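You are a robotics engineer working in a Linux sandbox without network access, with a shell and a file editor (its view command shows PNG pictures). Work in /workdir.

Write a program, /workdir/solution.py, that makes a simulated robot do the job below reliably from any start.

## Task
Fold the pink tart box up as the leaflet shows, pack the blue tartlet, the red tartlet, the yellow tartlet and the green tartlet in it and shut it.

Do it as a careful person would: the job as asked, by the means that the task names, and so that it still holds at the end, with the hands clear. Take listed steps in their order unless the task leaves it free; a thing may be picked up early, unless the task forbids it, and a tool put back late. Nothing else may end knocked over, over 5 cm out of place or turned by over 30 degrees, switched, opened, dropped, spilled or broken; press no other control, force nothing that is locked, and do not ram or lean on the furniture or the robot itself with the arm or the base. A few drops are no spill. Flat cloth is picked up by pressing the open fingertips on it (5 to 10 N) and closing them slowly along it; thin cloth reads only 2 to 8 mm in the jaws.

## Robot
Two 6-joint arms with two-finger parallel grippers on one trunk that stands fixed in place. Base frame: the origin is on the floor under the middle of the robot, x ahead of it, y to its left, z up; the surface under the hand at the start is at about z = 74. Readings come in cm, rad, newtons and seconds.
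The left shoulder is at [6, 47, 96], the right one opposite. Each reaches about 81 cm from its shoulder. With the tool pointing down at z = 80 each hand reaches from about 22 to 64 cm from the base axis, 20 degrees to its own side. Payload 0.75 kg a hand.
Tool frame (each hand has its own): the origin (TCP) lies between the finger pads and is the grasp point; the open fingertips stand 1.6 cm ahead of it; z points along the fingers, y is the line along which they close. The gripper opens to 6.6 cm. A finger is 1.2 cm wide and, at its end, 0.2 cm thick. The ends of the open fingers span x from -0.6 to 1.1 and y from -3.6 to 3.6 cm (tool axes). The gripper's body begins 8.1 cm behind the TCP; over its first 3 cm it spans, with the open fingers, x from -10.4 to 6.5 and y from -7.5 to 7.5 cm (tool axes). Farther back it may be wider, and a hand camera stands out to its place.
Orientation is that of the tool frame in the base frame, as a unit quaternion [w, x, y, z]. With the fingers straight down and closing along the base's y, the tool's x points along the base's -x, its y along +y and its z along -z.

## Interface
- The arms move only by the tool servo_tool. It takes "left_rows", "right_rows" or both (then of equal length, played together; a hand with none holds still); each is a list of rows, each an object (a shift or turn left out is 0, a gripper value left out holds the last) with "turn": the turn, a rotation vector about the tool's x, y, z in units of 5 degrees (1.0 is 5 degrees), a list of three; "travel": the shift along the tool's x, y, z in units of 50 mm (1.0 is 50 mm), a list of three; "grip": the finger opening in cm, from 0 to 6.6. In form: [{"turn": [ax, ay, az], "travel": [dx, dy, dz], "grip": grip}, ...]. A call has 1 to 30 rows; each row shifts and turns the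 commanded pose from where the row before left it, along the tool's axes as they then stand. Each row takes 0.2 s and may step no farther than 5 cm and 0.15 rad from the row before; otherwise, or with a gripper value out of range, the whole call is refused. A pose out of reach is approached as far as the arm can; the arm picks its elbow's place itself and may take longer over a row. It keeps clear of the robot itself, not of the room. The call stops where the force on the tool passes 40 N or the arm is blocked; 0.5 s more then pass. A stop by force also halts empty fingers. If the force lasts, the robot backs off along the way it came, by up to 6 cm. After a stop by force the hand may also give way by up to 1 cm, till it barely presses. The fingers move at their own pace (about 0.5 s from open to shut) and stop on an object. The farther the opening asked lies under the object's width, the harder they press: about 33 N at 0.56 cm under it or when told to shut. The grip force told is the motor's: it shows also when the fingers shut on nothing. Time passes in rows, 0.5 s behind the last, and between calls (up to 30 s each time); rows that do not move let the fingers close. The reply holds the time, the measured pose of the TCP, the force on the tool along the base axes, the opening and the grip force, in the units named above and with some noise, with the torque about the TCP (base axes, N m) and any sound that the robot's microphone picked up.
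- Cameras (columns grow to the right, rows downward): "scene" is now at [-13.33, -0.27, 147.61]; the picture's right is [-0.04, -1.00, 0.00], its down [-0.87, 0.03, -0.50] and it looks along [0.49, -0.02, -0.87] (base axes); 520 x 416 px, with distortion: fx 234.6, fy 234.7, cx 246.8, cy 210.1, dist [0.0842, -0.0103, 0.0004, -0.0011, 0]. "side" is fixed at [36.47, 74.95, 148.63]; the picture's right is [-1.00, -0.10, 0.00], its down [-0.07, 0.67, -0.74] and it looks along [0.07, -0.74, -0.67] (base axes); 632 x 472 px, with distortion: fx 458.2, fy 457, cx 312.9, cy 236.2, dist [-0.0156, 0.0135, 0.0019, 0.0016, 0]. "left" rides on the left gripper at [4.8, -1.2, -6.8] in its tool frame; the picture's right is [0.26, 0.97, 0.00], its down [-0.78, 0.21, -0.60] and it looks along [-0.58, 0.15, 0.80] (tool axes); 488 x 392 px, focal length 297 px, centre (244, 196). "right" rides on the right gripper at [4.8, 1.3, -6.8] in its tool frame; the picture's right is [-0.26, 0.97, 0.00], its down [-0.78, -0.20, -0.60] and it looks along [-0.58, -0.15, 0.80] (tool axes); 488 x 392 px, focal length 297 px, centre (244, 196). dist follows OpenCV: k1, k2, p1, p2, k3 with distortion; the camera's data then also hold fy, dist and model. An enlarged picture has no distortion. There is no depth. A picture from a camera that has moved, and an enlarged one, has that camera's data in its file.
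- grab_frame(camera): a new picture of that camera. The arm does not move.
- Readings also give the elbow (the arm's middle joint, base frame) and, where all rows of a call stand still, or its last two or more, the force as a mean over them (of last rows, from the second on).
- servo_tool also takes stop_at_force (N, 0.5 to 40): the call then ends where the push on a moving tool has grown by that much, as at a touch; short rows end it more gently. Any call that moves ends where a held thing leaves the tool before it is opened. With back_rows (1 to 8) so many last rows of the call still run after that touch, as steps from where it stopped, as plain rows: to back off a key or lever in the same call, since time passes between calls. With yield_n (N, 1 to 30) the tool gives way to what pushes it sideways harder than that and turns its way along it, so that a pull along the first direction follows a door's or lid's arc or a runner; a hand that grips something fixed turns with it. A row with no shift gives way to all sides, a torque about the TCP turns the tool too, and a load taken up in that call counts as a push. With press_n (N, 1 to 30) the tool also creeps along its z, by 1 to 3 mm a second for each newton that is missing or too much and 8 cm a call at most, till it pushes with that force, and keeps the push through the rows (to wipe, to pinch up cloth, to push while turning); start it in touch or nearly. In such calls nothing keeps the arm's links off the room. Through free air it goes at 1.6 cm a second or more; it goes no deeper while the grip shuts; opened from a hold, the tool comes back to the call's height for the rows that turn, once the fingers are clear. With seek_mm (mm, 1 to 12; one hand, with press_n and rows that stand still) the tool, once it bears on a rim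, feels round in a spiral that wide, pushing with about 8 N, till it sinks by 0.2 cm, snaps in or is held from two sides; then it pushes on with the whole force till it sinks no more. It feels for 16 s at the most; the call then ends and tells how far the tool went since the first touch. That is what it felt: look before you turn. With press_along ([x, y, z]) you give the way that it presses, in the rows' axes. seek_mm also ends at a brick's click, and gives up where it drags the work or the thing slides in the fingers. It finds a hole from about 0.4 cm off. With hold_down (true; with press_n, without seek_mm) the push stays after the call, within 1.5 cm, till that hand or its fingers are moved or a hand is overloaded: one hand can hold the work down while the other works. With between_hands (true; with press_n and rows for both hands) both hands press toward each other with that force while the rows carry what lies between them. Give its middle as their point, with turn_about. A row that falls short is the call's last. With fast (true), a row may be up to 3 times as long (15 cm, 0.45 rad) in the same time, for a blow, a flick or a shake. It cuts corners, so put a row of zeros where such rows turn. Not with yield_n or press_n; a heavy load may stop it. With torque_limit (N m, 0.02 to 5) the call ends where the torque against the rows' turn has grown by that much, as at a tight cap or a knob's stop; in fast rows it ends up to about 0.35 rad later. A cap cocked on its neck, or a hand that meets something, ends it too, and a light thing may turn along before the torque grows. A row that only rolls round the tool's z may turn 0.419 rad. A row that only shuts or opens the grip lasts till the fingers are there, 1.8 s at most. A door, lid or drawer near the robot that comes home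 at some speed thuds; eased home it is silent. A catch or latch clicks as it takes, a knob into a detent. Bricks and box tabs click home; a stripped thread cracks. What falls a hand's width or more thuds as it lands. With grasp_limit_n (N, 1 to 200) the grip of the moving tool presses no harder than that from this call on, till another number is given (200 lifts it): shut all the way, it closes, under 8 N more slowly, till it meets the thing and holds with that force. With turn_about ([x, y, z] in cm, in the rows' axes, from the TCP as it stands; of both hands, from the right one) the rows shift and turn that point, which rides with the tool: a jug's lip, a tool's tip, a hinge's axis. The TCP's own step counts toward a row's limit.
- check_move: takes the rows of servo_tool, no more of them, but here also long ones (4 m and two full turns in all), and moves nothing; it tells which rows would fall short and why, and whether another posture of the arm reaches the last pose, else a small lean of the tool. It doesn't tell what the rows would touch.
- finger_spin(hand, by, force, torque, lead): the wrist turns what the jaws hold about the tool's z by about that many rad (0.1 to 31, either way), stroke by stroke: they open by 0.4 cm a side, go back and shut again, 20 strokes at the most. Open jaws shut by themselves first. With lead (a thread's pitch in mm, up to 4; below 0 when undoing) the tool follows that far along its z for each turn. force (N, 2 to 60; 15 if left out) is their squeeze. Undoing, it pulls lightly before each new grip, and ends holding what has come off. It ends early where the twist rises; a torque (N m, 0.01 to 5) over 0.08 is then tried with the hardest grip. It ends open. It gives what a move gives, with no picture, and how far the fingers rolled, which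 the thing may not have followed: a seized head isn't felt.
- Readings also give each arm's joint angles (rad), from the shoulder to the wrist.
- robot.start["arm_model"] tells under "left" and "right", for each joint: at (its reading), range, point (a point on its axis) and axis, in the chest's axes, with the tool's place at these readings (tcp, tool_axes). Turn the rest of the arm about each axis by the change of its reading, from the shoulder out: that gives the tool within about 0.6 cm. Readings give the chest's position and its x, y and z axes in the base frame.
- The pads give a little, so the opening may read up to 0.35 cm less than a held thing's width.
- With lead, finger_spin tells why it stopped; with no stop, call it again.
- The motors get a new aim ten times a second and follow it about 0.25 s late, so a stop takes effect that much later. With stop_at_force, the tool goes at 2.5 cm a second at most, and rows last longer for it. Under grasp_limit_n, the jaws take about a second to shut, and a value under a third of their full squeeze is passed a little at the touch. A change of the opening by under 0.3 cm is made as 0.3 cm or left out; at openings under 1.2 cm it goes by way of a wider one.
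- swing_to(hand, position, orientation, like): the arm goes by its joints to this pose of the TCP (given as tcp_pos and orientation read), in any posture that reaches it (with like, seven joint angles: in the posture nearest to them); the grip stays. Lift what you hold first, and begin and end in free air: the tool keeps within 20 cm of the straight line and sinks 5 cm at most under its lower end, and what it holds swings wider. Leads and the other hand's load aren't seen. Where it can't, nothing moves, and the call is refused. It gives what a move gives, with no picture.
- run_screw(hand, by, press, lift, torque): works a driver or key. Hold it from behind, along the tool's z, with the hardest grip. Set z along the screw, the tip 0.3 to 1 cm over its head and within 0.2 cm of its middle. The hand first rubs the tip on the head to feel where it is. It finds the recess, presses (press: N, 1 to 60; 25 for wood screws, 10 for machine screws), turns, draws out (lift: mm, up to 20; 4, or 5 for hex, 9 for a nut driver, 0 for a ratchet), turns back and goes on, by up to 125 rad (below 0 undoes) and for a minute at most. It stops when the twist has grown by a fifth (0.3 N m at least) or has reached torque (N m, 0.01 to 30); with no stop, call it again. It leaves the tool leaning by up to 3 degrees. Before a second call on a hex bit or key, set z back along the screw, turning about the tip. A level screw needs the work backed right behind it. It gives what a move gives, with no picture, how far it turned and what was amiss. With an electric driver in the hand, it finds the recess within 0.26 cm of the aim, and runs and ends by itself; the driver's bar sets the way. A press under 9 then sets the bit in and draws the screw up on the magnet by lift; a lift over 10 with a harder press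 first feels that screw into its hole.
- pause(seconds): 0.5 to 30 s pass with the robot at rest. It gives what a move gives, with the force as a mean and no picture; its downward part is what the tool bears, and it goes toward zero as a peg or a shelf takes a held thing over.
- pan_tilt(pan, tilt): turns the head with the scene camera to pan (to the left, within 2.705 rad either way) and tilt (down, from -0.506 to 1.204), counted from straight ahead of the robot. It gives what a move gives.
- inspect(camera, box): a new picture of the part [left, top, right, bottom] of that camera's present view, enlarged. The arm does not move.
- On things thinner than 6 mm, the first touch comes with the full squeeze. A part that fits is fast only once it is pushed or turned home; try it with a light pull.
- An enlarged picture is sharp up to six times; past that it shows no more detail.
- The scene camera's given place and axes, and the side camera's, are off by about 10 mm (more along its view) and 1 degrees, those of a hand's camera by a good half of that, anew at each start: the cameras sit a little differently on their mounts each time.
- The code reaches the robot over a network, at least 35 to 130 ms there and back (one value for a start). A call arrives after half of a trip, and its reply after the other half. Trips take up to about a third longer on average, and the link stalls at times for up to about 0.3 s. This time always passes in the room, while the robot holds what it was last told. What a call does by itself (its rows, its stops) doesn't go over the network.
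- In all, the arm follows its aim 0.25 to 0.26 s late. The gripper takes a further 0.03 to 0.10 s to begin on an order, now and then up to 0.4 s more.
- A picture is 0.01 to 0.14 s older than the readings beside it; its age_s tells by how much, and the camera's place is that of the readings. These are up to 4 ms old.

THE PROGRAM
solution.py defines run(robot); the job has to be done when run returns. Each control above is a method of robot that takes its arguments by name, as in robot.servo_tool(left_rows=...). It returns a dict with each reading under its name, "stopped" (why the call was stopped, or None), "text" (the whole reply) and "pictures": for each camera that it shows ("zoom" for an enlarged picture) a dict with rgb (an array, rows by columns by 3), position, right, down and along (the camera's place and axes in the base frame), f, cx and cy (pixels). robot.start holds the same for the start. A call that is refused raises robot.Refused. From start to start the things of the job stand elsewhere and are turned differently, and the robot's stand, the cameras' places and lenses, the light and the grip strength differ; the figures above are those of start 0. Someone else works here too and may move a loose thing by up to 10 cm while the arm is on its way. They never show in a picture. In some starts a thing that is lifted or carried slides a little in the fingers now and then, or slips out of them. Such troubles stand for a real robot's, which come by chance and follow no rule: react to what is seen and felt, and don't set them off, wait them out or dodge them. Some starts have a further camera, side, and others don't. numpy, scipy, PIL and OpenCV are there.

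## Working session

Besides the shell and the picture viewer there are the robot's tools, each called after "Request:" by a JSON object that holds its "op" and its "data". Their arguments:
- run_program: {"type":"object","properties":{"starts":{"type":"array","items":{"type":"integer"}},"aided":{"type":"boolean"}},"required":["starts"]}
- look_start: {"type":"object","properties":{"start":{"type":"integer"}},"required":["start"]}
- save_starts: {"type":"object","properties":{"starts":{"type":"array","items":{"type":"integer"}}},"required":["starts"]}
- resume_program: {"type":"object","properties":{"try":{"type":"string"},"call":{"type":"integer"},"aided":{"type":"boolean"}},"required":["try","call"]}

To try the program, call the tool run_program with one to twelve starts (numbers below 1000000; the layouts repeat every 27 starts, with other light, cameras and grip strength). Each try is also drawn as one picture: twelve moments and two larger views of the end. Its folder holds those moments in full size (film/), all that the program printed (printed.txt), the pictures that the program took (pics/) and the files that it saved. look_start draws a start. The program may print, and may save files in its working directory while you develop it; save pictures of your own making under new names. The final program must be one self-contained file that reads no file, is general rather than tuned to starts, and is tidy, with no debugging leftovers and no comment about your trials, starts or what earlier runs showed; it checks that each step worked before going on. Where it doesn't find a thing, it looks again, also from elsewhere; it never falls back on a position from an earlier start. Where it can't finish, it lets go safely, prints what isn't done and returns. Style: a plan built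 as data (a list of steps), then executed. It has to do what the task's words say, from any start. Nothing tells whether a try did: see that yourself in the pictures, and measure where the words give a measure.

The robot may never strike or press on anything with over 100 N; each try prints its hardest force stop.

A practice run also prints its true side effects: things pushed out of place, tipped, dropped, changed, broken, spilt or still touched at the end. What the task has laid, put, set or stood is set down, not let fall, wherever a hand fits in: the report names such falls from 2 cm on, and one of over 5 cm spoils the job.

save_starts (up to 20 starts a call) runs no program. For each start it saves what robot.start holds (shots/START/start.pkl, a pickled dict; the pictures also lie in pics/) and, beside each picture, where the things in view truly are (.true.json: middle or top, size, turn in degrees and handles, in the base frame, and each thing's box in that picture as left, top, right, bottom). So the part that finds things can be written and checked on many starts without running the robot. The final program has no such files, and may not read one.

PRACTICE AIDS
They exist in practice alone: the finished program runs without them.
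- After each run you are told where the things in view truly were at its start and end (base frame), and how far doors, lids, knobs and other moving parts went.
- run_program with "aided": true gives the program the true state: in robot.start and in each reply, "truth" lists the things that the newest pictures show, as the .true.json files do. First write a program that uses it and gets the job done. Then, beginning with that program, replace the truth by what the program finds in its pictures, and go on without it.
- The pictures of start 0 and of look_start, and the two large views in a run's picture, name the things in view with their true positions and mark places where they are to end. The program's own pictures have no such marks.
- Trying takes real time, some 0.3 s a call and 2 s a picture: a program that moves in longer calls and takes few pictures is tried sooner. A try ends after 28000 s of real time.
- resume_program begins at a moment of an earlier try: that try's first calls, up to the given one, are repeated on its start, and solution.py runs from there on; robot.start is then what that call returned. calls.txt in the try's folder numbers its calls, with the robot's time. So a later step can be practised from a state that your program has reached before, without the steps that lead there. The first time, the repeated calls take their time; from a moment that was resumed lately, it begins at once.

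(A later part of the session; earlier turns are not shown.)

View /workdir/pics/t.png

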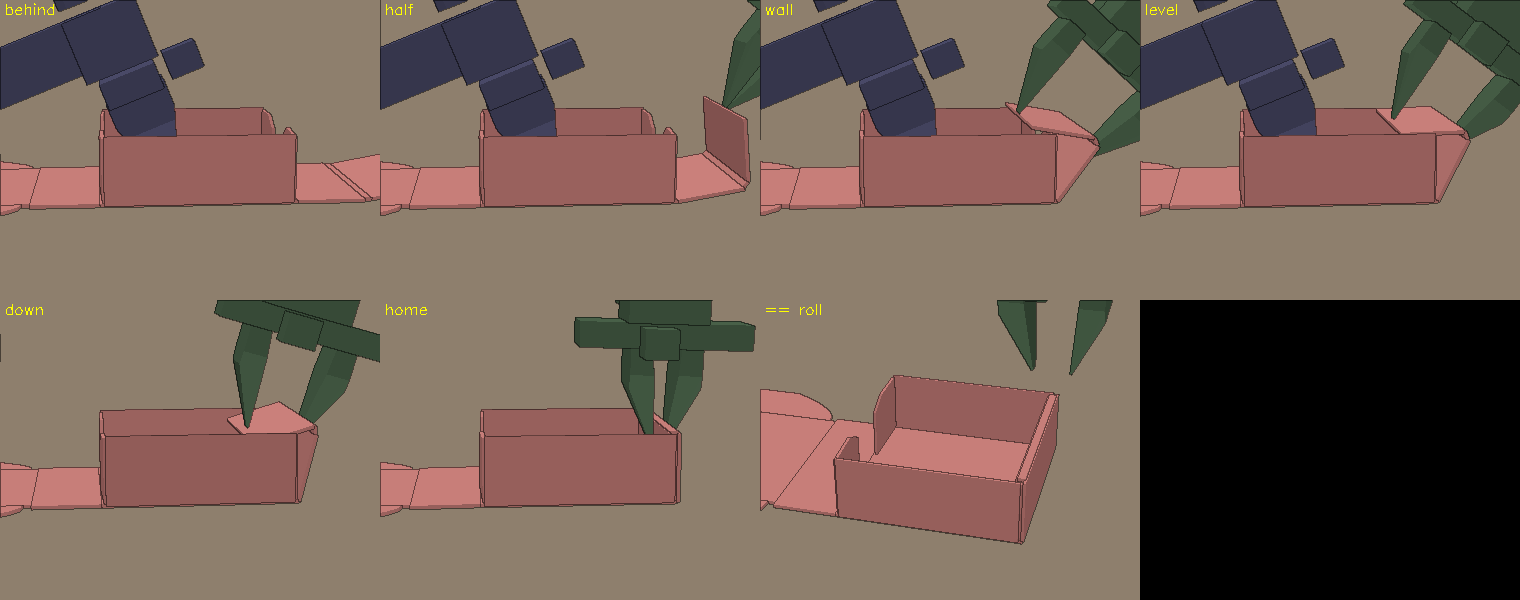

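```bash
cd /workdir; ls; ls dev; wc -l dev/*.py
```

```text
__pycache__
dev
pics
runs
shots
snap
solution.py
start0
blank.py
calib.py
dbg.py
e1.py
e2.py
e3.py
e3b.py
e4.py
e5.py
e6.py
e7.py
e8.py
e9.py
fit0.py
ids.py
kin.py
last.sh
mk.sh
mkids.py
moves.py
raw.py
rig.py
sheet.py
sim.py
slackfit.py
stub.py
    6 dev/blank.py
  146 dev/calib.py
   73 dev/dbg.py
   24 dev/e1.py
   19 dev/e2.py
   32 dev/e3.py
   20 dev/e3b.py
   33 dev/e4.py
   44 dev/e5.py
   25 dev/e6.py
   22 dev/e7.py
   38 dev/e8.py
   13 dev/e9.py
   47 dev/fit0.py
    3 dev/ids.py
  111 dev/kin.py
    6 dev/mkids.py
  251 dev/moves.py
   31 dev/raw.py
  178 dev/rig.py
   13 dev/sheet.py
  184 dev/sim.py
   28 dev/slackfit.py
   53 dev/stub.py
 1400 total
```

```bash
cd /workdir; cat dev/kin.py dev/blank.py dev/rig.py
```

```text
import numpy as np
import cv2
from scipy.spatial.transform import Rotation

SIDE = {"left": 1.0, "right": -1.0}
UP = np.array([0.0, 0.0, 1.0])


def unit(v):
    v = np.asarray(v, float)
    return v / np.linalg.norm(v)


def rot(v):
    return cv2.Rodrigues(np.asarray(v, float))[0]


def rotvec(R):
    return Rotation.from_matrix(R).as_rotvec()


def frame(R=np.eye(3), p=(0, 0, 0)):
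    T = np.eye(4)
    T[:3, :3], T[:3, 3] = R, p
    return T


def inv(T):
    return frame(T[:3, :3].T, -T[:3, :3].T @ T[:3, 3])


def apply(T, pts):
    return np.asarray(pts, float) @ T[:3, :3].T + T[:3, 3]


def wrap(a):
    return (a + np.pi) % (2 * np.pi) - np.pi


def rx(a):
    c, s = np.cos(a), np.sin(a)
    return np.array([[1, 0, 0], [0, c, -s], [0, s, c]])


def ry(a):
    c, s = np.cos(a), np.sin(a)
    return np.array([[c, 0, s], [0, 1, 0], [-s, 0, c]])


def rz(a):
    c, s = np.cos(a), np.sin(a)
    return np.array([[c, -s, 0], [s, c, 0], [0, 0, 1]])


class Kinematics:
    """Closed-form model of one arm: yaw, shoulder, elbow, forearm roll, wrist pitch, wrist roll."""
    UPPER, BEND, FORE, HAND = 30.594, 0.1974, 30.0, 19.98
    LOW = np.array([-3.054, -1.815, 0.035, -3.054, -1.832, -3.054])
    HIGH = np.array([3.054, 1.221, 3.106, 3.054, 2.199, 3.054])

    def __init__(self, hand):
        self.s = -SIDE[hand]
        self.shoulder = np.array([6.0, 47.0 * SIDE[hand], 96.0])

    def chain(self, q):
        """Elbow, wrist and the tool's frame."""
        A = rz(self.s * q[0])
        elbow = self.shoulder + A @ ry(q[1] + self.BEND) @ [0, 0, self.UPPER]
        F = A @ ry(q[1] + q[2])
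        wrist = elbow + F[:, 2] * self.FORE
        R = F @ rz(self.s * q[3]) @ ry(q[4]) @ rz(self.s * q[5])
        return elbow, wrist, frame(R, wrist + R[:, 2] * self.HAND)

    def fk(self, q):
        return self.chain(q)[2]

    def ik(self, T, near=None):
        """Joint angles for a tool frame, or None where the wrist is out of reach."""
        w = T[:3, 3] - T[:3, 2] * self.HAND - self.shoulder
        yaw, r, d = np.arctan2(w[1], w[0]), np.hypot(w[0], w[1]), np.linalg.norm(w)
        c = (d * d - self.UPPER ** 2 - self.FORE ** 2) / (2 * self.UPPER * self.FORE)
        if abs(c) > 1:
            return None
        fold = np.arccos(c)
        lean = np.arctan2(r, w[2]) - np.arctan2(self.FORE * np.sin(fold), self.UPPER + self.FORE * c)
        q1, q2 = lean - self.BEND, fold + self.BEND
        W = (rz(yaw) @ ry(q1 + q2)).T @ T[:3, :3]
        a, b, g = np.arctan2(W[1, 2], W[0, 2]), np.arccos(np.clip(W[2, 2], -1, 1)), np.arctan2(W[2, 1], -W[2, 0])
        options = [np.array([self.s * yaw, q1, q2, self.s * a, b, self.s * g]),
                   np.array([self.s * yaw, q1, q2, self.s * wrap(a + np.pi), -b, self.s * wrap(g + np.pi)])]
        if near is None:
            return options[0]
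        return min(options, key=lambda o: np.abs(o - near).sum() + 9 * np.any((o < self.LOW - 0.08) | (o > self.HIGH + 0.08)))

    def jacobian(self, q):
        T = self.fk(q)
        J = np.zeros((6, 6))
        for j in range(6):
            U = self.fk(q + 1e-5 * np.eye(6)[j])
            D = U[:3, :3] @ T[:3, :3].T
            J[:, j] = np.r_[U[:3, 3] - T[:3, 3], D[2, 1], D[0, 2], D[1, 0]] / 1e-5
        return J


def read_pose(reply, hand):
    w, x, y, z = reply[hand + "_orientation"]
    return frame(Rotation.from_quat([x, y, z, w]).as_matrix(), reply[hand + "_tcp_pos"])


def read_joints(reply, hand):
    return np.delete(np.array(reply[hand + "_joint angles"], float), 2)
CARD = 0.28
WING = [(7.7, 14.5), (8.7, 14.65), (9.9, 15.5), (11.3, 17.3), (12.55, 19.7), (12.55, 26.55), (7.7, 28.45)]
HALF = ([(0, -19.87), (2.8, -19.87), (2.9, -20.19), (6.0, -20.19), (6.15, -19.87), (7.7, -19.87), (7.7, -13.86), (8.16, -13.86),
         (8.35, -13.7), (12.7, -13.7), (13.7, -11.7), (13.7, -7.82), (13.87, -7.82), (13.87, 7.82), (13.7, 7.82), (13.7, 11.7),
         (12.7, 13.7), (8.35, 13.7), (8.16, 13.86), (7.7, 13.86)] + WING + [(7.7, 29.16), (7.2, 29.16), (6.1, 33.95), (0, 33.95)])
OUTLINE = np.array(HALF + [(-x, y) for x, y in HALF[-2:0:-1]])
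TABLE = 74.0
TIP = 1.6
OPEN = 6.6


class Failed(Exception):
    """A step that cannot be carried out."""


def delta(x):
    return frame(rot(x[3:]), x[:3])


def blend(A, B, t):
    return frame(A[:3, :3] @ rot(rotvec(A[:3, :3].T @ B[:3, :3]) * t), A[:3, 3] + (B[:3, 3] - A[:3, 3]) * t)


def shifted(T, v):
    return frame(T[:3, :3], T[:3, 3] + v)


class Goal:
    """Where a hand is to be: a pose or joint angles, the finger opening, and the force that it exerts."""

    def __init__(self, at=None, grip=None, push=(0, 0, 0)):
        self.at, self.grip, self.push = at, grip, np.array(push, float)


class Arm:
    """One arm: its aim, the slack of its joints, and the errors of its readings."""
    SLACK = np.array([0.003, 0.019, 0.010, 0.004, 0.006, 0.003])
    SAG = np.array([0, -0.007, 0.001, 0, -0.003, 0])
    STIFF = np.array([43.0, 200.0, 210.0, 78.0, 37.0, 10.0])

    def __init__(self, hand, reply):
        self.hand, self.kin = hand, Kinematics(hand)
        self.offset = np.zeros(6)
        self.mount = np.eye(4)
        self.learnt = np.zeros((2, 6))
        self.grip = reply[hand + "_gripper_width"]
        self.read(reply)
        self.restart()

    def read(self, reply):
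        joints = read_joints(reply, self.hand)
        fine = self.kin.ik(read_pose(reply, self.hand), joints)
        self.q = fine if fine is not None and np.abs(fine - joints).max() < 0.01 else joints
        self.force = np.array(reply[self.hand + "_wrist_force"], float)
        self.width = reply[self.hand + "_gripper_width"]

    def restart(self):
        self.aim, self.way, self.push = self.q.copy(), np.zeros(6), np.zeros(3)
        self.command = self.kin.fk(self.q)

    def point(self):
        return self.aim, self.grip, self.push

    def pose(self):
        return self.kin.fk(self.q + self.offset)

    def goal(self):
        return self.kin.fk(self.aim + self.offset)

    def solve(self, T, near=None):
        """Joint angles that put the tool truly at T with the wrist bent downward, or None."""
        q = self.kin.ik(T)
        if q is None:
            return None
        q = q - self.offset
        return q if np.all(q > self.kin.LOW + [.05, .05, .3, .05, 1.93, .05]) and np.all(q < self.kin.HIGH - 0.05) else None

    def exerted(self, tip=(0, 0, TIP)):
        """The force that a point of the tool exerts, from how far the joints lag behind their command."""
        J = self.kin.jacobian(self.q)
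        lever = self.kin.fk(self.q)[:3, :3] @ tip
        J = (J[:3] + np.cross(J[3:].T, lever).T) / 100
        lag = self.kin.ik(self.command, self.q) - self.q - self.SAG - self.learnt.mean(0)
        doubt = self.SLACK + 0.002
        return np.linalg.lstsq(J.T / (self.STIFF * doubt)[:, None], lag / doubt, rcond=None)[0]

    def learn(self):
        """Corrects the slack of the joints that have come to rest in free air."""
        miss = self.aim - self.q
        for side, way in enumerate((-1, 1)):
            self.learnt[side] = np.clip(self.learnt[side] + np.where(self.way * way > 0.9, miss, 0), -0.018, 0.018)
        self.way = np.where(np.abs(miss) > 0.001, np.sign(miss), self.way)

    def rows(self, path):
        """Servo rows along (joints, grip) points, each joint led by its slack the way that it moves."""
        rows = []
        for q, grip, push in path:
            self.way = np.clip(self.way + 12 * (q - self.aim) / self.SLACK, -1, 1)
            lead = self.SAG + self.way * self.SLACK + (self.learnt[0] * (1 - self.way) + self.learnt[1] * (1 + self.way)) / 2
            self.aim, self.grip, self.push = q, grip, push
            give = self.kin.jacobian(q)[:3].T @ push / 100 / self.STIFF if push.any() else 0
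            command = self.kin.fk(q + lead + give)
            step, self.command = inv(self.command) @ command, command
            rows.append({"travel": (step[:3, 3] / 5).tolist(), "turn": (np.degrees(rotvec(step[:3, :3])) / 5).tolist(),
                         "grip": float(np.clip(grip, 0, OPEN))})
        return rows


class Rig:
    """Both arms, moved in true poses of the base frame."""

    def __init__(self, robot):
        self.robot, self.reply = robot, robot.start
        self.arm = {hand: Arm(hand, robot.start) for hand in SIDE}

    def take(self, reply):
        self.reply = reply
        for arm in self.arm.values():
            arm.read(reply)
        return reply

    def play(self, paths, **options):
        """Runs one list of (joints, grip) for each hand, all of one length."""
        for i in range(0, max(map(len, paths.values())), 30):
            rows = {hand + "_rows": self.arm[hand].rows(path[i:i + 30]) for hand, path in paths.items()}
            reply = self.take(self.robot.servo_tool(**rows, **options))
            if reply["stopped"] or "out of reach" in reply["text"]:
                for arm in self.arm.values():
                    arm.restart()
                return False
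        return True

    def run(self, stages, speed=2.0, joints=False, **options):
        """Goes through stages {hand: pose or (pose, grip)}: on straight lines, or by the joints."""
        hands = [hand for hand in SIDE if any(hand in stage for stage in stages)]
        paths = {hand: [self.arm[hand].point()] for hand in hands}
        for stage in stages:
            n = stage.get("rows", 1)
            while True:
                legs = {hand: self.leg(hand, paths[hand][-1], stage.get(hand), n, joints) for hand in hands}
                need = max(self.strain(hand, [paths[hand][-1]] + legs[hand], stage.get("speed", speed)) for hand in hands)
                if need <= 1.001:
                    break
                n = max(n + 1, int(n * need))
                if n > 150:
                    raise Failed("a move passes a singular posture")
            for hand in hands:
                paths[hand] += legs[hand]
        return self.play({hand: path[1:] for hand, path in paths.items()}, **options)

    def leg(self, hand, begin, target, n, joints):
        arm, (q, grip, push) = self.arm[hand], begin
        if target is None:
            return [begin] * n
        goal = target if isinstance(target, Goal) else Goal(target)
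        target, end_grip = q if goal.at is None else goal.at, grip if goal.grip is None else goal.grip
        start, points = arm.kin.fk(q + arm.offset), []
        end = target if target.ndim == 1 else arm.solve(target, q) if joints else None
        for i in range(1, n + 1):
            q = begin[0] + (end - begin[0]) * i / n if end is not None else arm.solve(blend(start, target, i / n), q)
            if q is None:
                raise Failed(f"the {hand} arm does not reach {np.round(target[:3, 3])}")
            points.append((q, grip + (end_grip - grip) * i / n, push + (goal.push - push) * i / n))
        return points

    def strain(self, hand, path, speed):
        """The longest step of a path, as a share of what a row may do."""
        poses = [self.arm[hand].kin.fk(q) for q, _, _ in path]
        steps = [inv(a) @ b for a, b in zip(poses, poses[1:])]
        return max(max(np.linalg.norm(s[:3, 3]) for s in steps) / speed, max(np.linalg.norm(rotvec(s[:3, :3])) for s in steps) / 0.1,
                   np.abs(np.diff([q for q, _, _ in path], axis=0)).max() / 0.2)

    def move(self, speed=2.0, joints=False, **stage):
        return self.run([stage], speed, joints)

    def settle(self, *hands, within=0.12):
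        """Works off what is left between aim and reading, for hands in free air."""
        for _ in range(3):
            off = [h for h in hands if np.linalg.norm(self.arm[h].pose()[:3, 3] - self.arm[h].goal()[:3, 3]) > within]
            if not off:
                return
            for hand in off:
                self.arm[hand].learn()
            self.play({h: [self.arm[h].point()] for h in off})
```

```bash
cd /workdir; cat dev/moves.py dev/dbg.py dev/e9.py
```

```text
from functools import partial
X, Y = np.eye(3)[:2]
MID = CARD / 2
HALF_TIP = 0.45
STAND = (17.5, 86.0)


def stance(toward_x=0.0, toward_y=0.0, roll=0.0):
    """A tool that points down, rolled (0: closing along y), its wrist then leant toward y and toward x; in degrees."""
    a, b, c = np.radians([toward_x, toward_y, roll])
    return ry(a) @ rx(-b) @ rz(c) @ ry(np.pi)


def arc(out, angle):
    """The direction of a panel that lay along out and is raised by angle (degrees)."""
    return out * np.cos(np.radians(angle)) + UP * np.sin(np.radians(angle))


def hand_balls(arm, q, grip):
    """Middles and radii of balls that enclose a hand and its forearm."""
    elbow, wrist, T = arm.kin.chain(q + arm.offset)
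    balls = ([(0, y, -8.4, 2.2) for y in (-6, -3, 0, 3, 6)] + [(x, 0, -12.6, 3.1) for x in (-10.5, -7, -3.5)]
             + [(5, -1.2 * SIDE[arm.hand], -8, 1.9), (0, 0, -12, 4), (0, 0, -17, 4.2)]
             + [(0, s * (grip / 2 + y), z, r) for s in (-1, 1) for y, z, r in ((1.6, -5, 2.2), (0.8, -1.8, 1.4))])
    balls = np.array(balls, float)
    fore = wrist + np.linspace(0, 1, 7)[:, None] * (elbow - wrist)
    return np.r_[apply(T, balls[:, :3]), fore], np.r_[balls[:, 3], np.full(7, 4.2)]


class Bench:
    """Moves given in the box's frame: y to the lid, x away from the robot, mirrored where the lid lies to the right."""

    def __init__(self, rig, B):
        self.rig = rig
        self.mirror = np.diag([1.0, np.sign(B[0, 0]), 1.0, 1.0])
        self.front, self.back = ("right", "left") if B[0, 0] > 0 else ("left", "right")
        self.B = B @ np.diag([np.sign(B[0, 0]), 1.0, 1.0, 1.0])

    def goal(self, R, point, grip=0.0, finger=None, push=(0, 0, 0), corner=-UP):
        """The tool turned as R with a fingertip's corner at point; finger and corner are the ways in which they lie."""
        y = 0.0 if finger is None else np.sign(R[:, 1] @ finger) * grip / 2
        tip = np.array([HALF_TIP * np.clip(R[:, 0] @ corner * 5, -1, 1), y, TIP])
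        goal = Goal(self.B @ frame(R, point - R @ tip) @ self.mirror, grip, self.B[:3, :3] @ push)
        goal.tip = self.mirror[:3, :3] @ tip
        return goal

    def leeway(self, hand, goals):
        """How well a path keeps off joint limits, the table, the robot's stand and the other hand; 1 or more is good."""
        arm, other = self.rig.arm[hand], self.rig.arm["left" if hand == "right" else "right"]
        there, size = hand_balls(other, other.aim, other.grip)
        worst = []
        for goal in goals:
            q = arm.solve(goal.at)
            if q is None:
                return -9.0
            here, radii = hand_balls(arm, q, goal.grip)
            worst.append([(q[4] - 0.1) / 0.25, (q[2] - 0.4) / 0.45, (3.0 - abs(q[3])) / 0.2, (3.0 - abs(q[5])) / 0.15,
                          (np.linalg.norm(here[:, None] - there, axis=2) - radii[:, None] - size).min() / 1.5,
                          ((here[:11, 2] - radii[:11]).min() - TABLE) / 2.5,
                          (np.maximum(here[:, 0] - STAND[0], here[:, 2] - STAND[1]) - radii).min() / 0.5])
        self.why = np.min(worst, 0).round(1)
        return np.min(worst)

    def choose(self, hand, path, options):
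        """The first of some options whose path has enough leeway, else the one with the most."""
        scores = [min(self.leeway(hand, path(option)), 1.0) for option in options]
        best = options[int(np.argmax(scores))]
        self.leeway(hand, path(best)); note(self, "choose %s %s" % (best, self.why))
        if max(scores) < 0:
            raise Failed(f"the {hand} hand has no room")
        return best

    def where(self, hand, goal):
        """Where the point that a goal places truly is."""
        return apply(inv(self.B) @ self.rig.arm[hand].pose(), goal.tip)

    def run(self, hand, goals, speed=2.0, rows=1, **options):
        if not self.rig.run([{hand: goal, "rows": rows} for goal in goals], speed, **options):
            raise Failed(f"the {hand} hand was stopped")

    def rise(self, hand, height=14.0, grip=None):
        arm = self.rig.arm[hand]
        T = arm.goal()
        self.run(hand, [Goal(shifted(T, UP * max(TABLE + height - T[2, 3], 0)), grip)], 3.0)

    def park(self, hand):
        self.rise(hand)
        s = SIDE[hand]
        self.rig.move(3.5, True, **{hand: Goal(frame(stance(-10, 10 * s, -45 * s), [32, 30 * s, TABLE + 22]))})

    def hover(self, hand, goal, gap=1.0, height=12.0, settle=True):
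        """Comes down from above to rest a gap over a goal."""
        T = goal.at
        if not self.rig.move(3.5, True, **{hand: Goal(shifted(T, UP * max(TABLE + height - T[2, 3], gap)), goal.grip)}):
            raise Failed(f"the {hand} hand was stopped")
        self.run(hand, [Goal(shifted(T, UP * gap))])
        if settle:
            self.rig.settle(hand)

    def plant(self, hand, goal, force):
        self.run(hand, [goal, Goal(push=-UP * force)], rows=3)

    def hold(self, hand, R, x, y, force=14.0):
        goal = self.goal(R, [x, y, CARD])
        self.hover(hand, goal)
        self.plant(hand, goal, force)

    def insist(self, hand, goal, normal, times=4, wait=1.5):
        """Changes the push along a normal until the fingertip rests at its goal."""
        arm, n = self.rig.arm[hand], self.B[:3, :3] @ normal
        for _ in range(times):
            self.rig.take(self.rig.robot.pause(seconds=wait))
            miss = (apply(goal.at, goal.tip) - apply(arm.pose(), goal.tip)) @ n
            give = ((arm.kin.jacobian(arm.q)[:3].T @ n) ** 2 / arm.STIFF).sum() / 100
            note(self, "insist %.2f %.1f" % (miss, arm.push @ n), hand, goal)
            if abs(miss) > 0.08:
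                self.run(hand, [Goal(push=arm.push + n * np.clip(miss / give, -3, 3))], rows=2)

    def wait(self, seconds):
        self.rig.take(self.rig.robot.pause(seconds=seconds))

    def prying(self, how, hinge, out, width, angle, shut=0.0, push=(0, 0, 0)):
        """The hand astride a flat panel, rocked by an angle over the fingertip at the hinge."""
        R = rot(np.cross(out, UP) * np.radians(angle - 3)) @ stance(*how)
        return self.goal(R, hinge - out * 0.1 + UP * MID, width + 0.7 - shut, -out, push)

    def pry(self, hand, how, hinge, out, width, angle=36):
        """Lifts a flat panel's edge: pinches it between hinge and edge, and rocks the hand over the inner fingertip."""
        at = partial(self.prying, how, hinge, out, width)
        self.hover(hand, at(0))
        self.plant(hand, at(0), 7)
        note(self, "planted", hand, at(0))

        def squeeze(a, push):
            goal = at(a, 0.6, push)
            goal.grip = width - 1.8
            return goal
        self.run(hand, [squeeze(0, -UP * 7 - out * 4), squeeze(1, -UP * 7 - out * 4), squeeze(2, -UP * 9 - out * 2)], rows=4, grasp_limit_n=8)
        g = lambda a: at(a, width + 0.7 - self.rig.arm[hand].width)
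        note(self, "pinched", hand, g(2))
        self.run(hand, [squeeze(a, -UP * 10) for a in range(4, angle + 1, 2)])
        self.wait(4)
        note(self, "pried", hand, g(angle))
        self.run(hand, [at(angle, 0, -UP * 3), at(2)], rows=3, grasp_limit_n=200)
        note(self, "let go", hand, at(2))

    def sweeping(self, how, hinge, out, width, angle, force=0.0):
        """The outer fingertip behind a panel that is raised by an angle."""
        along, normal = arc(out, angle), arc(out, angle + 90)
        if angle < 90:
            point = hinge + along * (width - min((90 - angle) / 45, 1)) - UP * 1.3 + out * MID
        else:
            point = hinge + along * (width - 1.3) - normal * MID
        point[2] = max(point[2], 0.4)
        return self.goal(stance(*how), point, width + 0.7, out, normal * force * min(angle / 90, 1))

    def crease(self, hand, stances, hinge, out, width, angle, force):
        """Pries a flat panel up, takes it round its hinge, and holds it overbent till the crease has set."""
        self.locate()
        hinge = np.array([*hinge, MID])
        how = self.choose(hand, lambda how: [self.prying(how, hinge, out, width, a) for a in (0, 18, 36)]
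                          + [self.sweeping(how, hinge, out, width, a) for a in (45, 90, angle)], stances)
        self.pry(hand, how, hinge, out, width)
        at = partial(self.sweeping, how, hinge, out, width, force=force)
        self.run(hand, [at(15)], 0.5)
        self.run(hand, [at(a) for a in np.arange(21, 90, 7.0)])
        note(self, "up", hand, at(84))
        self.run(hand, [at(a) for a in np.linspace(90, angle, 9)])
        self.insist(hand, at(angle), arc(out, angle + 90))
        note(self, "set", hand, at(angle), shot=1)
        self.run(hand, [at(a, force=0) for a in np.linspace(angle, 100, 5)] + [self.goal(stance(*how), hinge + out * 1.5 + UP * (width - 0.5), width + 0.7, out)])
        self.rise(hand)
        note(self, "free")

    def tuck(self, hand, stances, s, e, angle=150):
        """Turns an ear in with the outer finger, then pinches it against its side till the crease has set."""
        self.locate()
        root, outward = np.array([s * 8.16, e * 7.82, 1.8]), s * X

        def along(a):
            return e * Y * np.cos(np.radians(a)) - outward * np.sin(np.radians(a))

        def turn(how, a, gap=0.0):
            return self.goal(stance(*how), root + along(a) * 4.3 - along(a + 90) * (MID + gap), 3.0 + gap * 1.1, outward, along(a + 90) * a / 60, -e * Y)

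        def pinch(how, a, gap=0.0):
            point = root + along(a) * 4.3 - along(a + 90) * (MID + gap)
            grip = min(OPEN, (root - point) @ outward + MID + max(135 - a, 0) / 25)
            return self.goal(stance(*how), point, grip, -outward, corner=-e * Y)
        how = self.choose(hand, lambda how: [turn(how, 0, 2.6), turn(how, 95), pinch(how, 28, 1.2), pinch(how, 90), pinch(how, angle)], stances)
        self.hover(hand, turn(how, 0, 2.6), 0.0, settle=False)
        self.run(hand, [turn(how, 0, 1.3)] + [turn(how, a) for a in range(0, 101, 10)], 0.9)
        self.wait(3)
        note(self, "turned", hand, turn(how, 100), shot=1)
        self.run(hand, [turn(how, a) for a in range(80, 39, -20)] + [turn(how, 35, 0.5)])
        self.rise(hand, 9.5)
        self.hover(hand, pinch(how, 28, 1.2), 0.0, 9.5)
        note(self, "again", hand, pinch(how, 28, 1.2))
        self.run(hand, [pinch(how, a) for a in np.linspace(45, angle, 15)])
        self.wait(9)
        note(self, "nipped", hand, pinch(how, angle), shot=1)
        self.run(hand, [pinch(how, a) for a in np.linspace(angle, 90, 5)] + [pinch(how, 85, 1.0)])
        self.rise(hand)
        note(self, "free")

    def roll(self, hand, holder, stances):
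        """Raises the front wall, rolls the inner wall over the ears, and pinches it home."""
        self.locate()
        hinge = np.array([0, -14.53, MID])
        how = self.choose(hand, lambda how: [self.prying(how, hinge, -Y, 5.34, a) for a in (0, 18, 36)], stances)
        self.pry(hand, how, hinge, -Y, 5.34)
        self.rise(hand, 4.5)

        def at(wall, bend, lean=38.0, slack=None, grip=0.0, gap=0.0):
            foot = np.array([0, -8.16, MID])
            root = foot + arc(-Y, wall) * 5.7 + arc(-Y, wall + bend / 2) * 0.67
            total, face, lap = wall + bend, 115 - lean, np.interp(wall + bend, [20, 90, 200, 250], [1.0, 2.1, 2.1, 1.5])
            point = root + arc(-Y, total) * 5.34 - arc(-Y, max(total, face)) * lap - arc(-Y, total + 90) * MID - Y * (gap + 0.2 * (total < 180))
            point[2] = max(point[2], 0.3)
            if slack is not None:
                normal = arc(-Y, wall + 90)
                grip = min(OPEN, ((point - foot) @ normal + MID) / (arc(Y, lean) @ normal) + slack)
            return self.goal(stance(0, -lean, how[2]), point, grip, Y)

        def path(*keys, n=4):
            return [at(*v[:3], **{("slack" if pinch else "grip"): v[3]}) for a, b in zip(keys, keys[1:]) for v in np.linspace(a, b, n + 1)[1:]]
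        first, pinch = at(0, 15, gap=1.5), False
        self.run(hand, [Goal(shifted(first.at, UP * 3), 0.0), first], 1.0)
        self.rig.settle(hand)
        note(self, "behind", hand, first, shot=1, az=180, el=10)
        self.run(hand, [at(0, 20)] + path((0, 20, 38, 0), (12, 42, 38, 0), (30, 62, 38, 0)), 0.5)
        note(self, "half", hand, at(30, 62), shot=1, az=180, el=10)
        self.run(hand, path((30, 62, 38, 0), (55, 76, 38, OPEN), (70, 88, 42, OPEN), (76, 105, 42, OPEN)), 0.8)
        note(self, "wall", hand, at(76, 105, 42, grip=OPEN), shot=1, az=180, el=10)
        pinch = True
        self.run(hand, path((76, 105, 42, 2), (76, 105, 42, 0), (91, 102, 36, 0)), rows=2)
        note(self, "level", hand, at(91, 102, 36, 0), shot=2, az=180, el=10)
        self.park(holder)
        self.run(hand, path((91, 102, 36, 0), (90, 150, 14, 0)), rows=2)
        note(self, "down", hand, at(90, 150, 14, 0), shot=2, az=180, el=10)
        self.run(hand, path((90, 150, 14, 0), (90, 180, 0, -0.6)), rows=3)
        self.wait(1)
        note(self, "home", hand, at(90, 180, 0, -0.6), shot=1, az=180, el=10)
        self.run(hand, [Goal(grip=3.0)], rows=2)
        self.rise(hand)
        note(self, "free")

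    def slide(self, hand, way):
        """Drags the box by the hand that holds it down."""
        arm, way = self.rig.arm[hand], np.array(way, float)
        self.run(hand, [Goal(shifted(arm.goal(), way), push=arm.push + unit(way) * 4), Goal(push=arm.push)], 0.5, 3)
import pickle,os,sys
np.set_printoptions(precision=2,suppress=True,linewidth=200)
def truth_of(r): return {t['name'].replace('pink tart box ','').replace('pink tart ',''):t for t in r.get('truth',[])}
def true_box(r):
    th=truth_of(r); b=th['box']; return (b['centre'][0],b['centre'][1],np.radians(b['yaw']))
def short(n): return ''.join(w[0] for w in n.split()) if n not in('lid','box') else n
def state(r):
    th=truth_of(r); b=th.get('box',{})
    return '%s %s t%s | '%(b.get('centre'),b.get('yaw'),b.get('tilt'))+' '.join('%s=%.0f'%(short(k),t['now']) for k,t in sorted(th.items()) if 'now' in t and abs(t['now'])>.5)
def zoom(robot,P,half,cam='scene',p=None):
    p=p or robot.start['pictures'].get(cam) or CAMS[cam]
    u,v=project(p,inv(camera_frame(p)),np.array(P,float))[0]; half=half*p['f']/np.linalg.norm(np.array(P)-p['position'])
    H,W=p['rgb'].shape[:2] if 'rgb' in p else p['shape']
    return robot.inspect(camera=cam,box=[int(max(0,u-half*1.25)),int(max(0,v-half)),int(min(W,u+half*1.25)),int(min(H,v+half))])
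def sound(r): return ' '.join(l for l in r['text'].split('\n') if any(w in l.lower() for w in('click','thud','sound','heard','crack')))
KNOWN=('stops so far','time_s','left_','right_','chest','head pan','left joints allow','right joints allow')
def log(*a):
    with open('log.txt','a') as f: print(*a,file=f)
class Spy:
    def __init__(s,robot,n=0): s._r=robot; s.start=robot.start; s.Refused=robot.Refused; s.log=[]; s.n=n; s.last=robot.start
    def __getattr__(s,name):
        def f(**kw):
            r=getattr(s._r,name)(**kw); s.n+=1
            odd=[l for l in r.get('text','').split('\n') if l and not l.startswith(KNOWN)]
            if odd and name not in('inspect','grab_frame'): log('   #%d'%s.n,name,str(odd)[:230])
            s.log.append((name,kw,{k:v for k,v in r.items() if k!='pictures'})); s.last=r
            return r
        return f
    def save(s): pickle.dump(s.log,open('spy.pkl','wb'))
import io
class Pk(pickle.Pickler):
    def persistent_id(s,o):
        if isinstance(o,Spy): return 'robot'
        if isinstance(o,type) and globals().get(o.__name__) is o and o.__module__==__name__: return o.__name__
def snapshot(rig,**more):
    robot=rig.robot; Pk(open('state_%d.pkl'%robot.n,'wb')).dump((robot.n,robot.start,rig,more)); log('snapshot',robot.n)
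def restore(robot,path):
    spy=Spy(robot); u=type('U',(pickle.Unpickler,),dict(persistent_load=lambda s,i:spy if i=='robot' else globals()[i]))(open('/workdir/runs/'+path,'rb'))
    spy.n,spy.start,rig,more=u.load(); return rig,more
LOCAL='LOCAL' in os.environ; MUTE=os.environ.get('MUTE','').split(',')
def note(b,tag,hand=None,goal=None,shot=0,**view):
    rig=b.rig; robot=rig.robot; s=''
    if LOCAL and shot: robot._r.shot(tag,**view)
    if not LOCAL and shot>1: zoom(robot,apply(b.B,view.get('at',[0,0,3])),view.get('half',15),view.get('cam','side'))
    if tag.split()[0] in MUTE: return
    if goal is not None:
        p=b.where(hand,goal); e=p-apply(inv(b.B)@goal.at,goal.tip)
        s='at %.1f,%.1f,%.2f e %.1f,%.1f,%.1f g%.2f/%.0f'%(*p,*e,rig.arm[hand].width,rig.reply[hand+'_gripper_force'])
    th=truth_of(rig.reply); x=th.get('box'); pose='' if not x else '%.1f,%.1f,%.0f'%(*x['centre'][:2],x['yaw'])+(' t%d'%x['tilt'] if x['tilt'] else '')
    ang={short(k):round(t['now']) for k,t in sorted(th.items()) if 'now' in t}; ang['box']=pose; old=getattr(b,'_ang',{}); b._ang=dict(old,**ang)
    log('#%d'%robot.n,tag,s,'|',' '.join('%s=%s'%kv for kv in ang.items() if kv[1]!=old.get(kv[0],0)),'| '+robot._r.contacts() if LOCAL else '')
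def true_frame(rig): return flat_frame(*true_box(rig.reply))
def stages(robot,plan,real,first,last):
    """runs plan [(name,fn(b))] from stage first to stage last, from a snapshot"""
    names=[n for n,_ in plan]
    if LOCAL:
        first,last=os.environ.get('FROM',names[0]),os.environ.get('TO',names[-1]); i=names.index(first)
        if i: rig,m=restore(robot,'../snap/%s.pkl'%names[i-1]); robot.load(m['sim'])
        else: rig=Rig(Spy(robot)); m=dict(B=true_frame(rig))
    else: rig,m=restore(robot,real)
    B=m['B'].copy(); B[:3,0]=np.cross(B[:3,1],B[:3,2]); b=Bench(rig,B); b.__dict__.update(m.get('mem',{}))
    for name,fn in plan[names.index(first):names.index(last)+1]:
        try: fn(b)
        except Failed as e: log('FAILED',name,e); note(b,name,shot=2); return
        note(b,'== '+name,shot=2); mem={k:v for k,v in b.__dict__.items() if k not in('rig','B','mirror','front','back')}
        if LOCAL: os.makedirs('/workdir/snap',exist_ok=True); Pk(open('/workdir/snap/%s.pkl'%name,'wb')).dump((rig.robot.n,rig.robot.start,rig,dict(B=b.B,sim=robot.dump(),mem=mem)))
        else: snapshot(rig,B=b.B,mem=mem)
def locate(b):
    if not LOCAL: b.rig.reply=dict(b.rig.reply,truth=zoom(b.rig.robot,apply(b.B,[0,5,3]),24,'side')['truth'])
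    th=truth_of(b.rig.reply); x,y,a=true_box(b.rig.reply)
    if 'pivot' in th.get('lid flap',{}) and th['lid flap']['pivot'][2]<74.5: p=th['lid flap']['pivot']; a=np.arctan2(p[1]-y,p[0]-x)-np.pi/2
    b.B=flat_frame(x,y,a)@np.diag([b.mirror[1,1],1,1,1])
Bench.locate=locate
lean=lambda e,ys:[(0,e*y,e*90) for y in ys]
def held(b): b.park(b.front); b.park(b.back); b.hold(b.back,stance(0,36,-90),0,5.5)
def sides(b):
    for s in(1,-1): b.crease(b.front,lean(-1,(12,20,5,25,0)),(s*8.16,-3.5),s*X,5.71,150,4.0)
def fears(b):
    for s in(1,-1): b.tuck(b.front,lean(-1,(24,20)),s,-1,153)
def bears(b):
    b.park(b.front); b.park(b.back); b.locate(); b.hold(b.front,stance(0,-20,-90),0,-1.5); b.slide(b.front,[2,0,0])
    for s in(1,-1): b.tuck(b.back,lean(1,(24,20)),s,1,152)
def hold2(b): b.locate(); b.park(b.back); b.park(b.front); b.hold(b.back,stance(0,22,90),0,2)
def roll(b): b.roll(b.front,b.back,[(x,0,0) for x in(0,-10,10)])
PLAN=[(f.__name__,f) for f in(held,sides,fears,bears,hold2,roll)]
def run(robot): stages(robot,PLAN,'027_start25/state_96.pkl','bears','roll')
```

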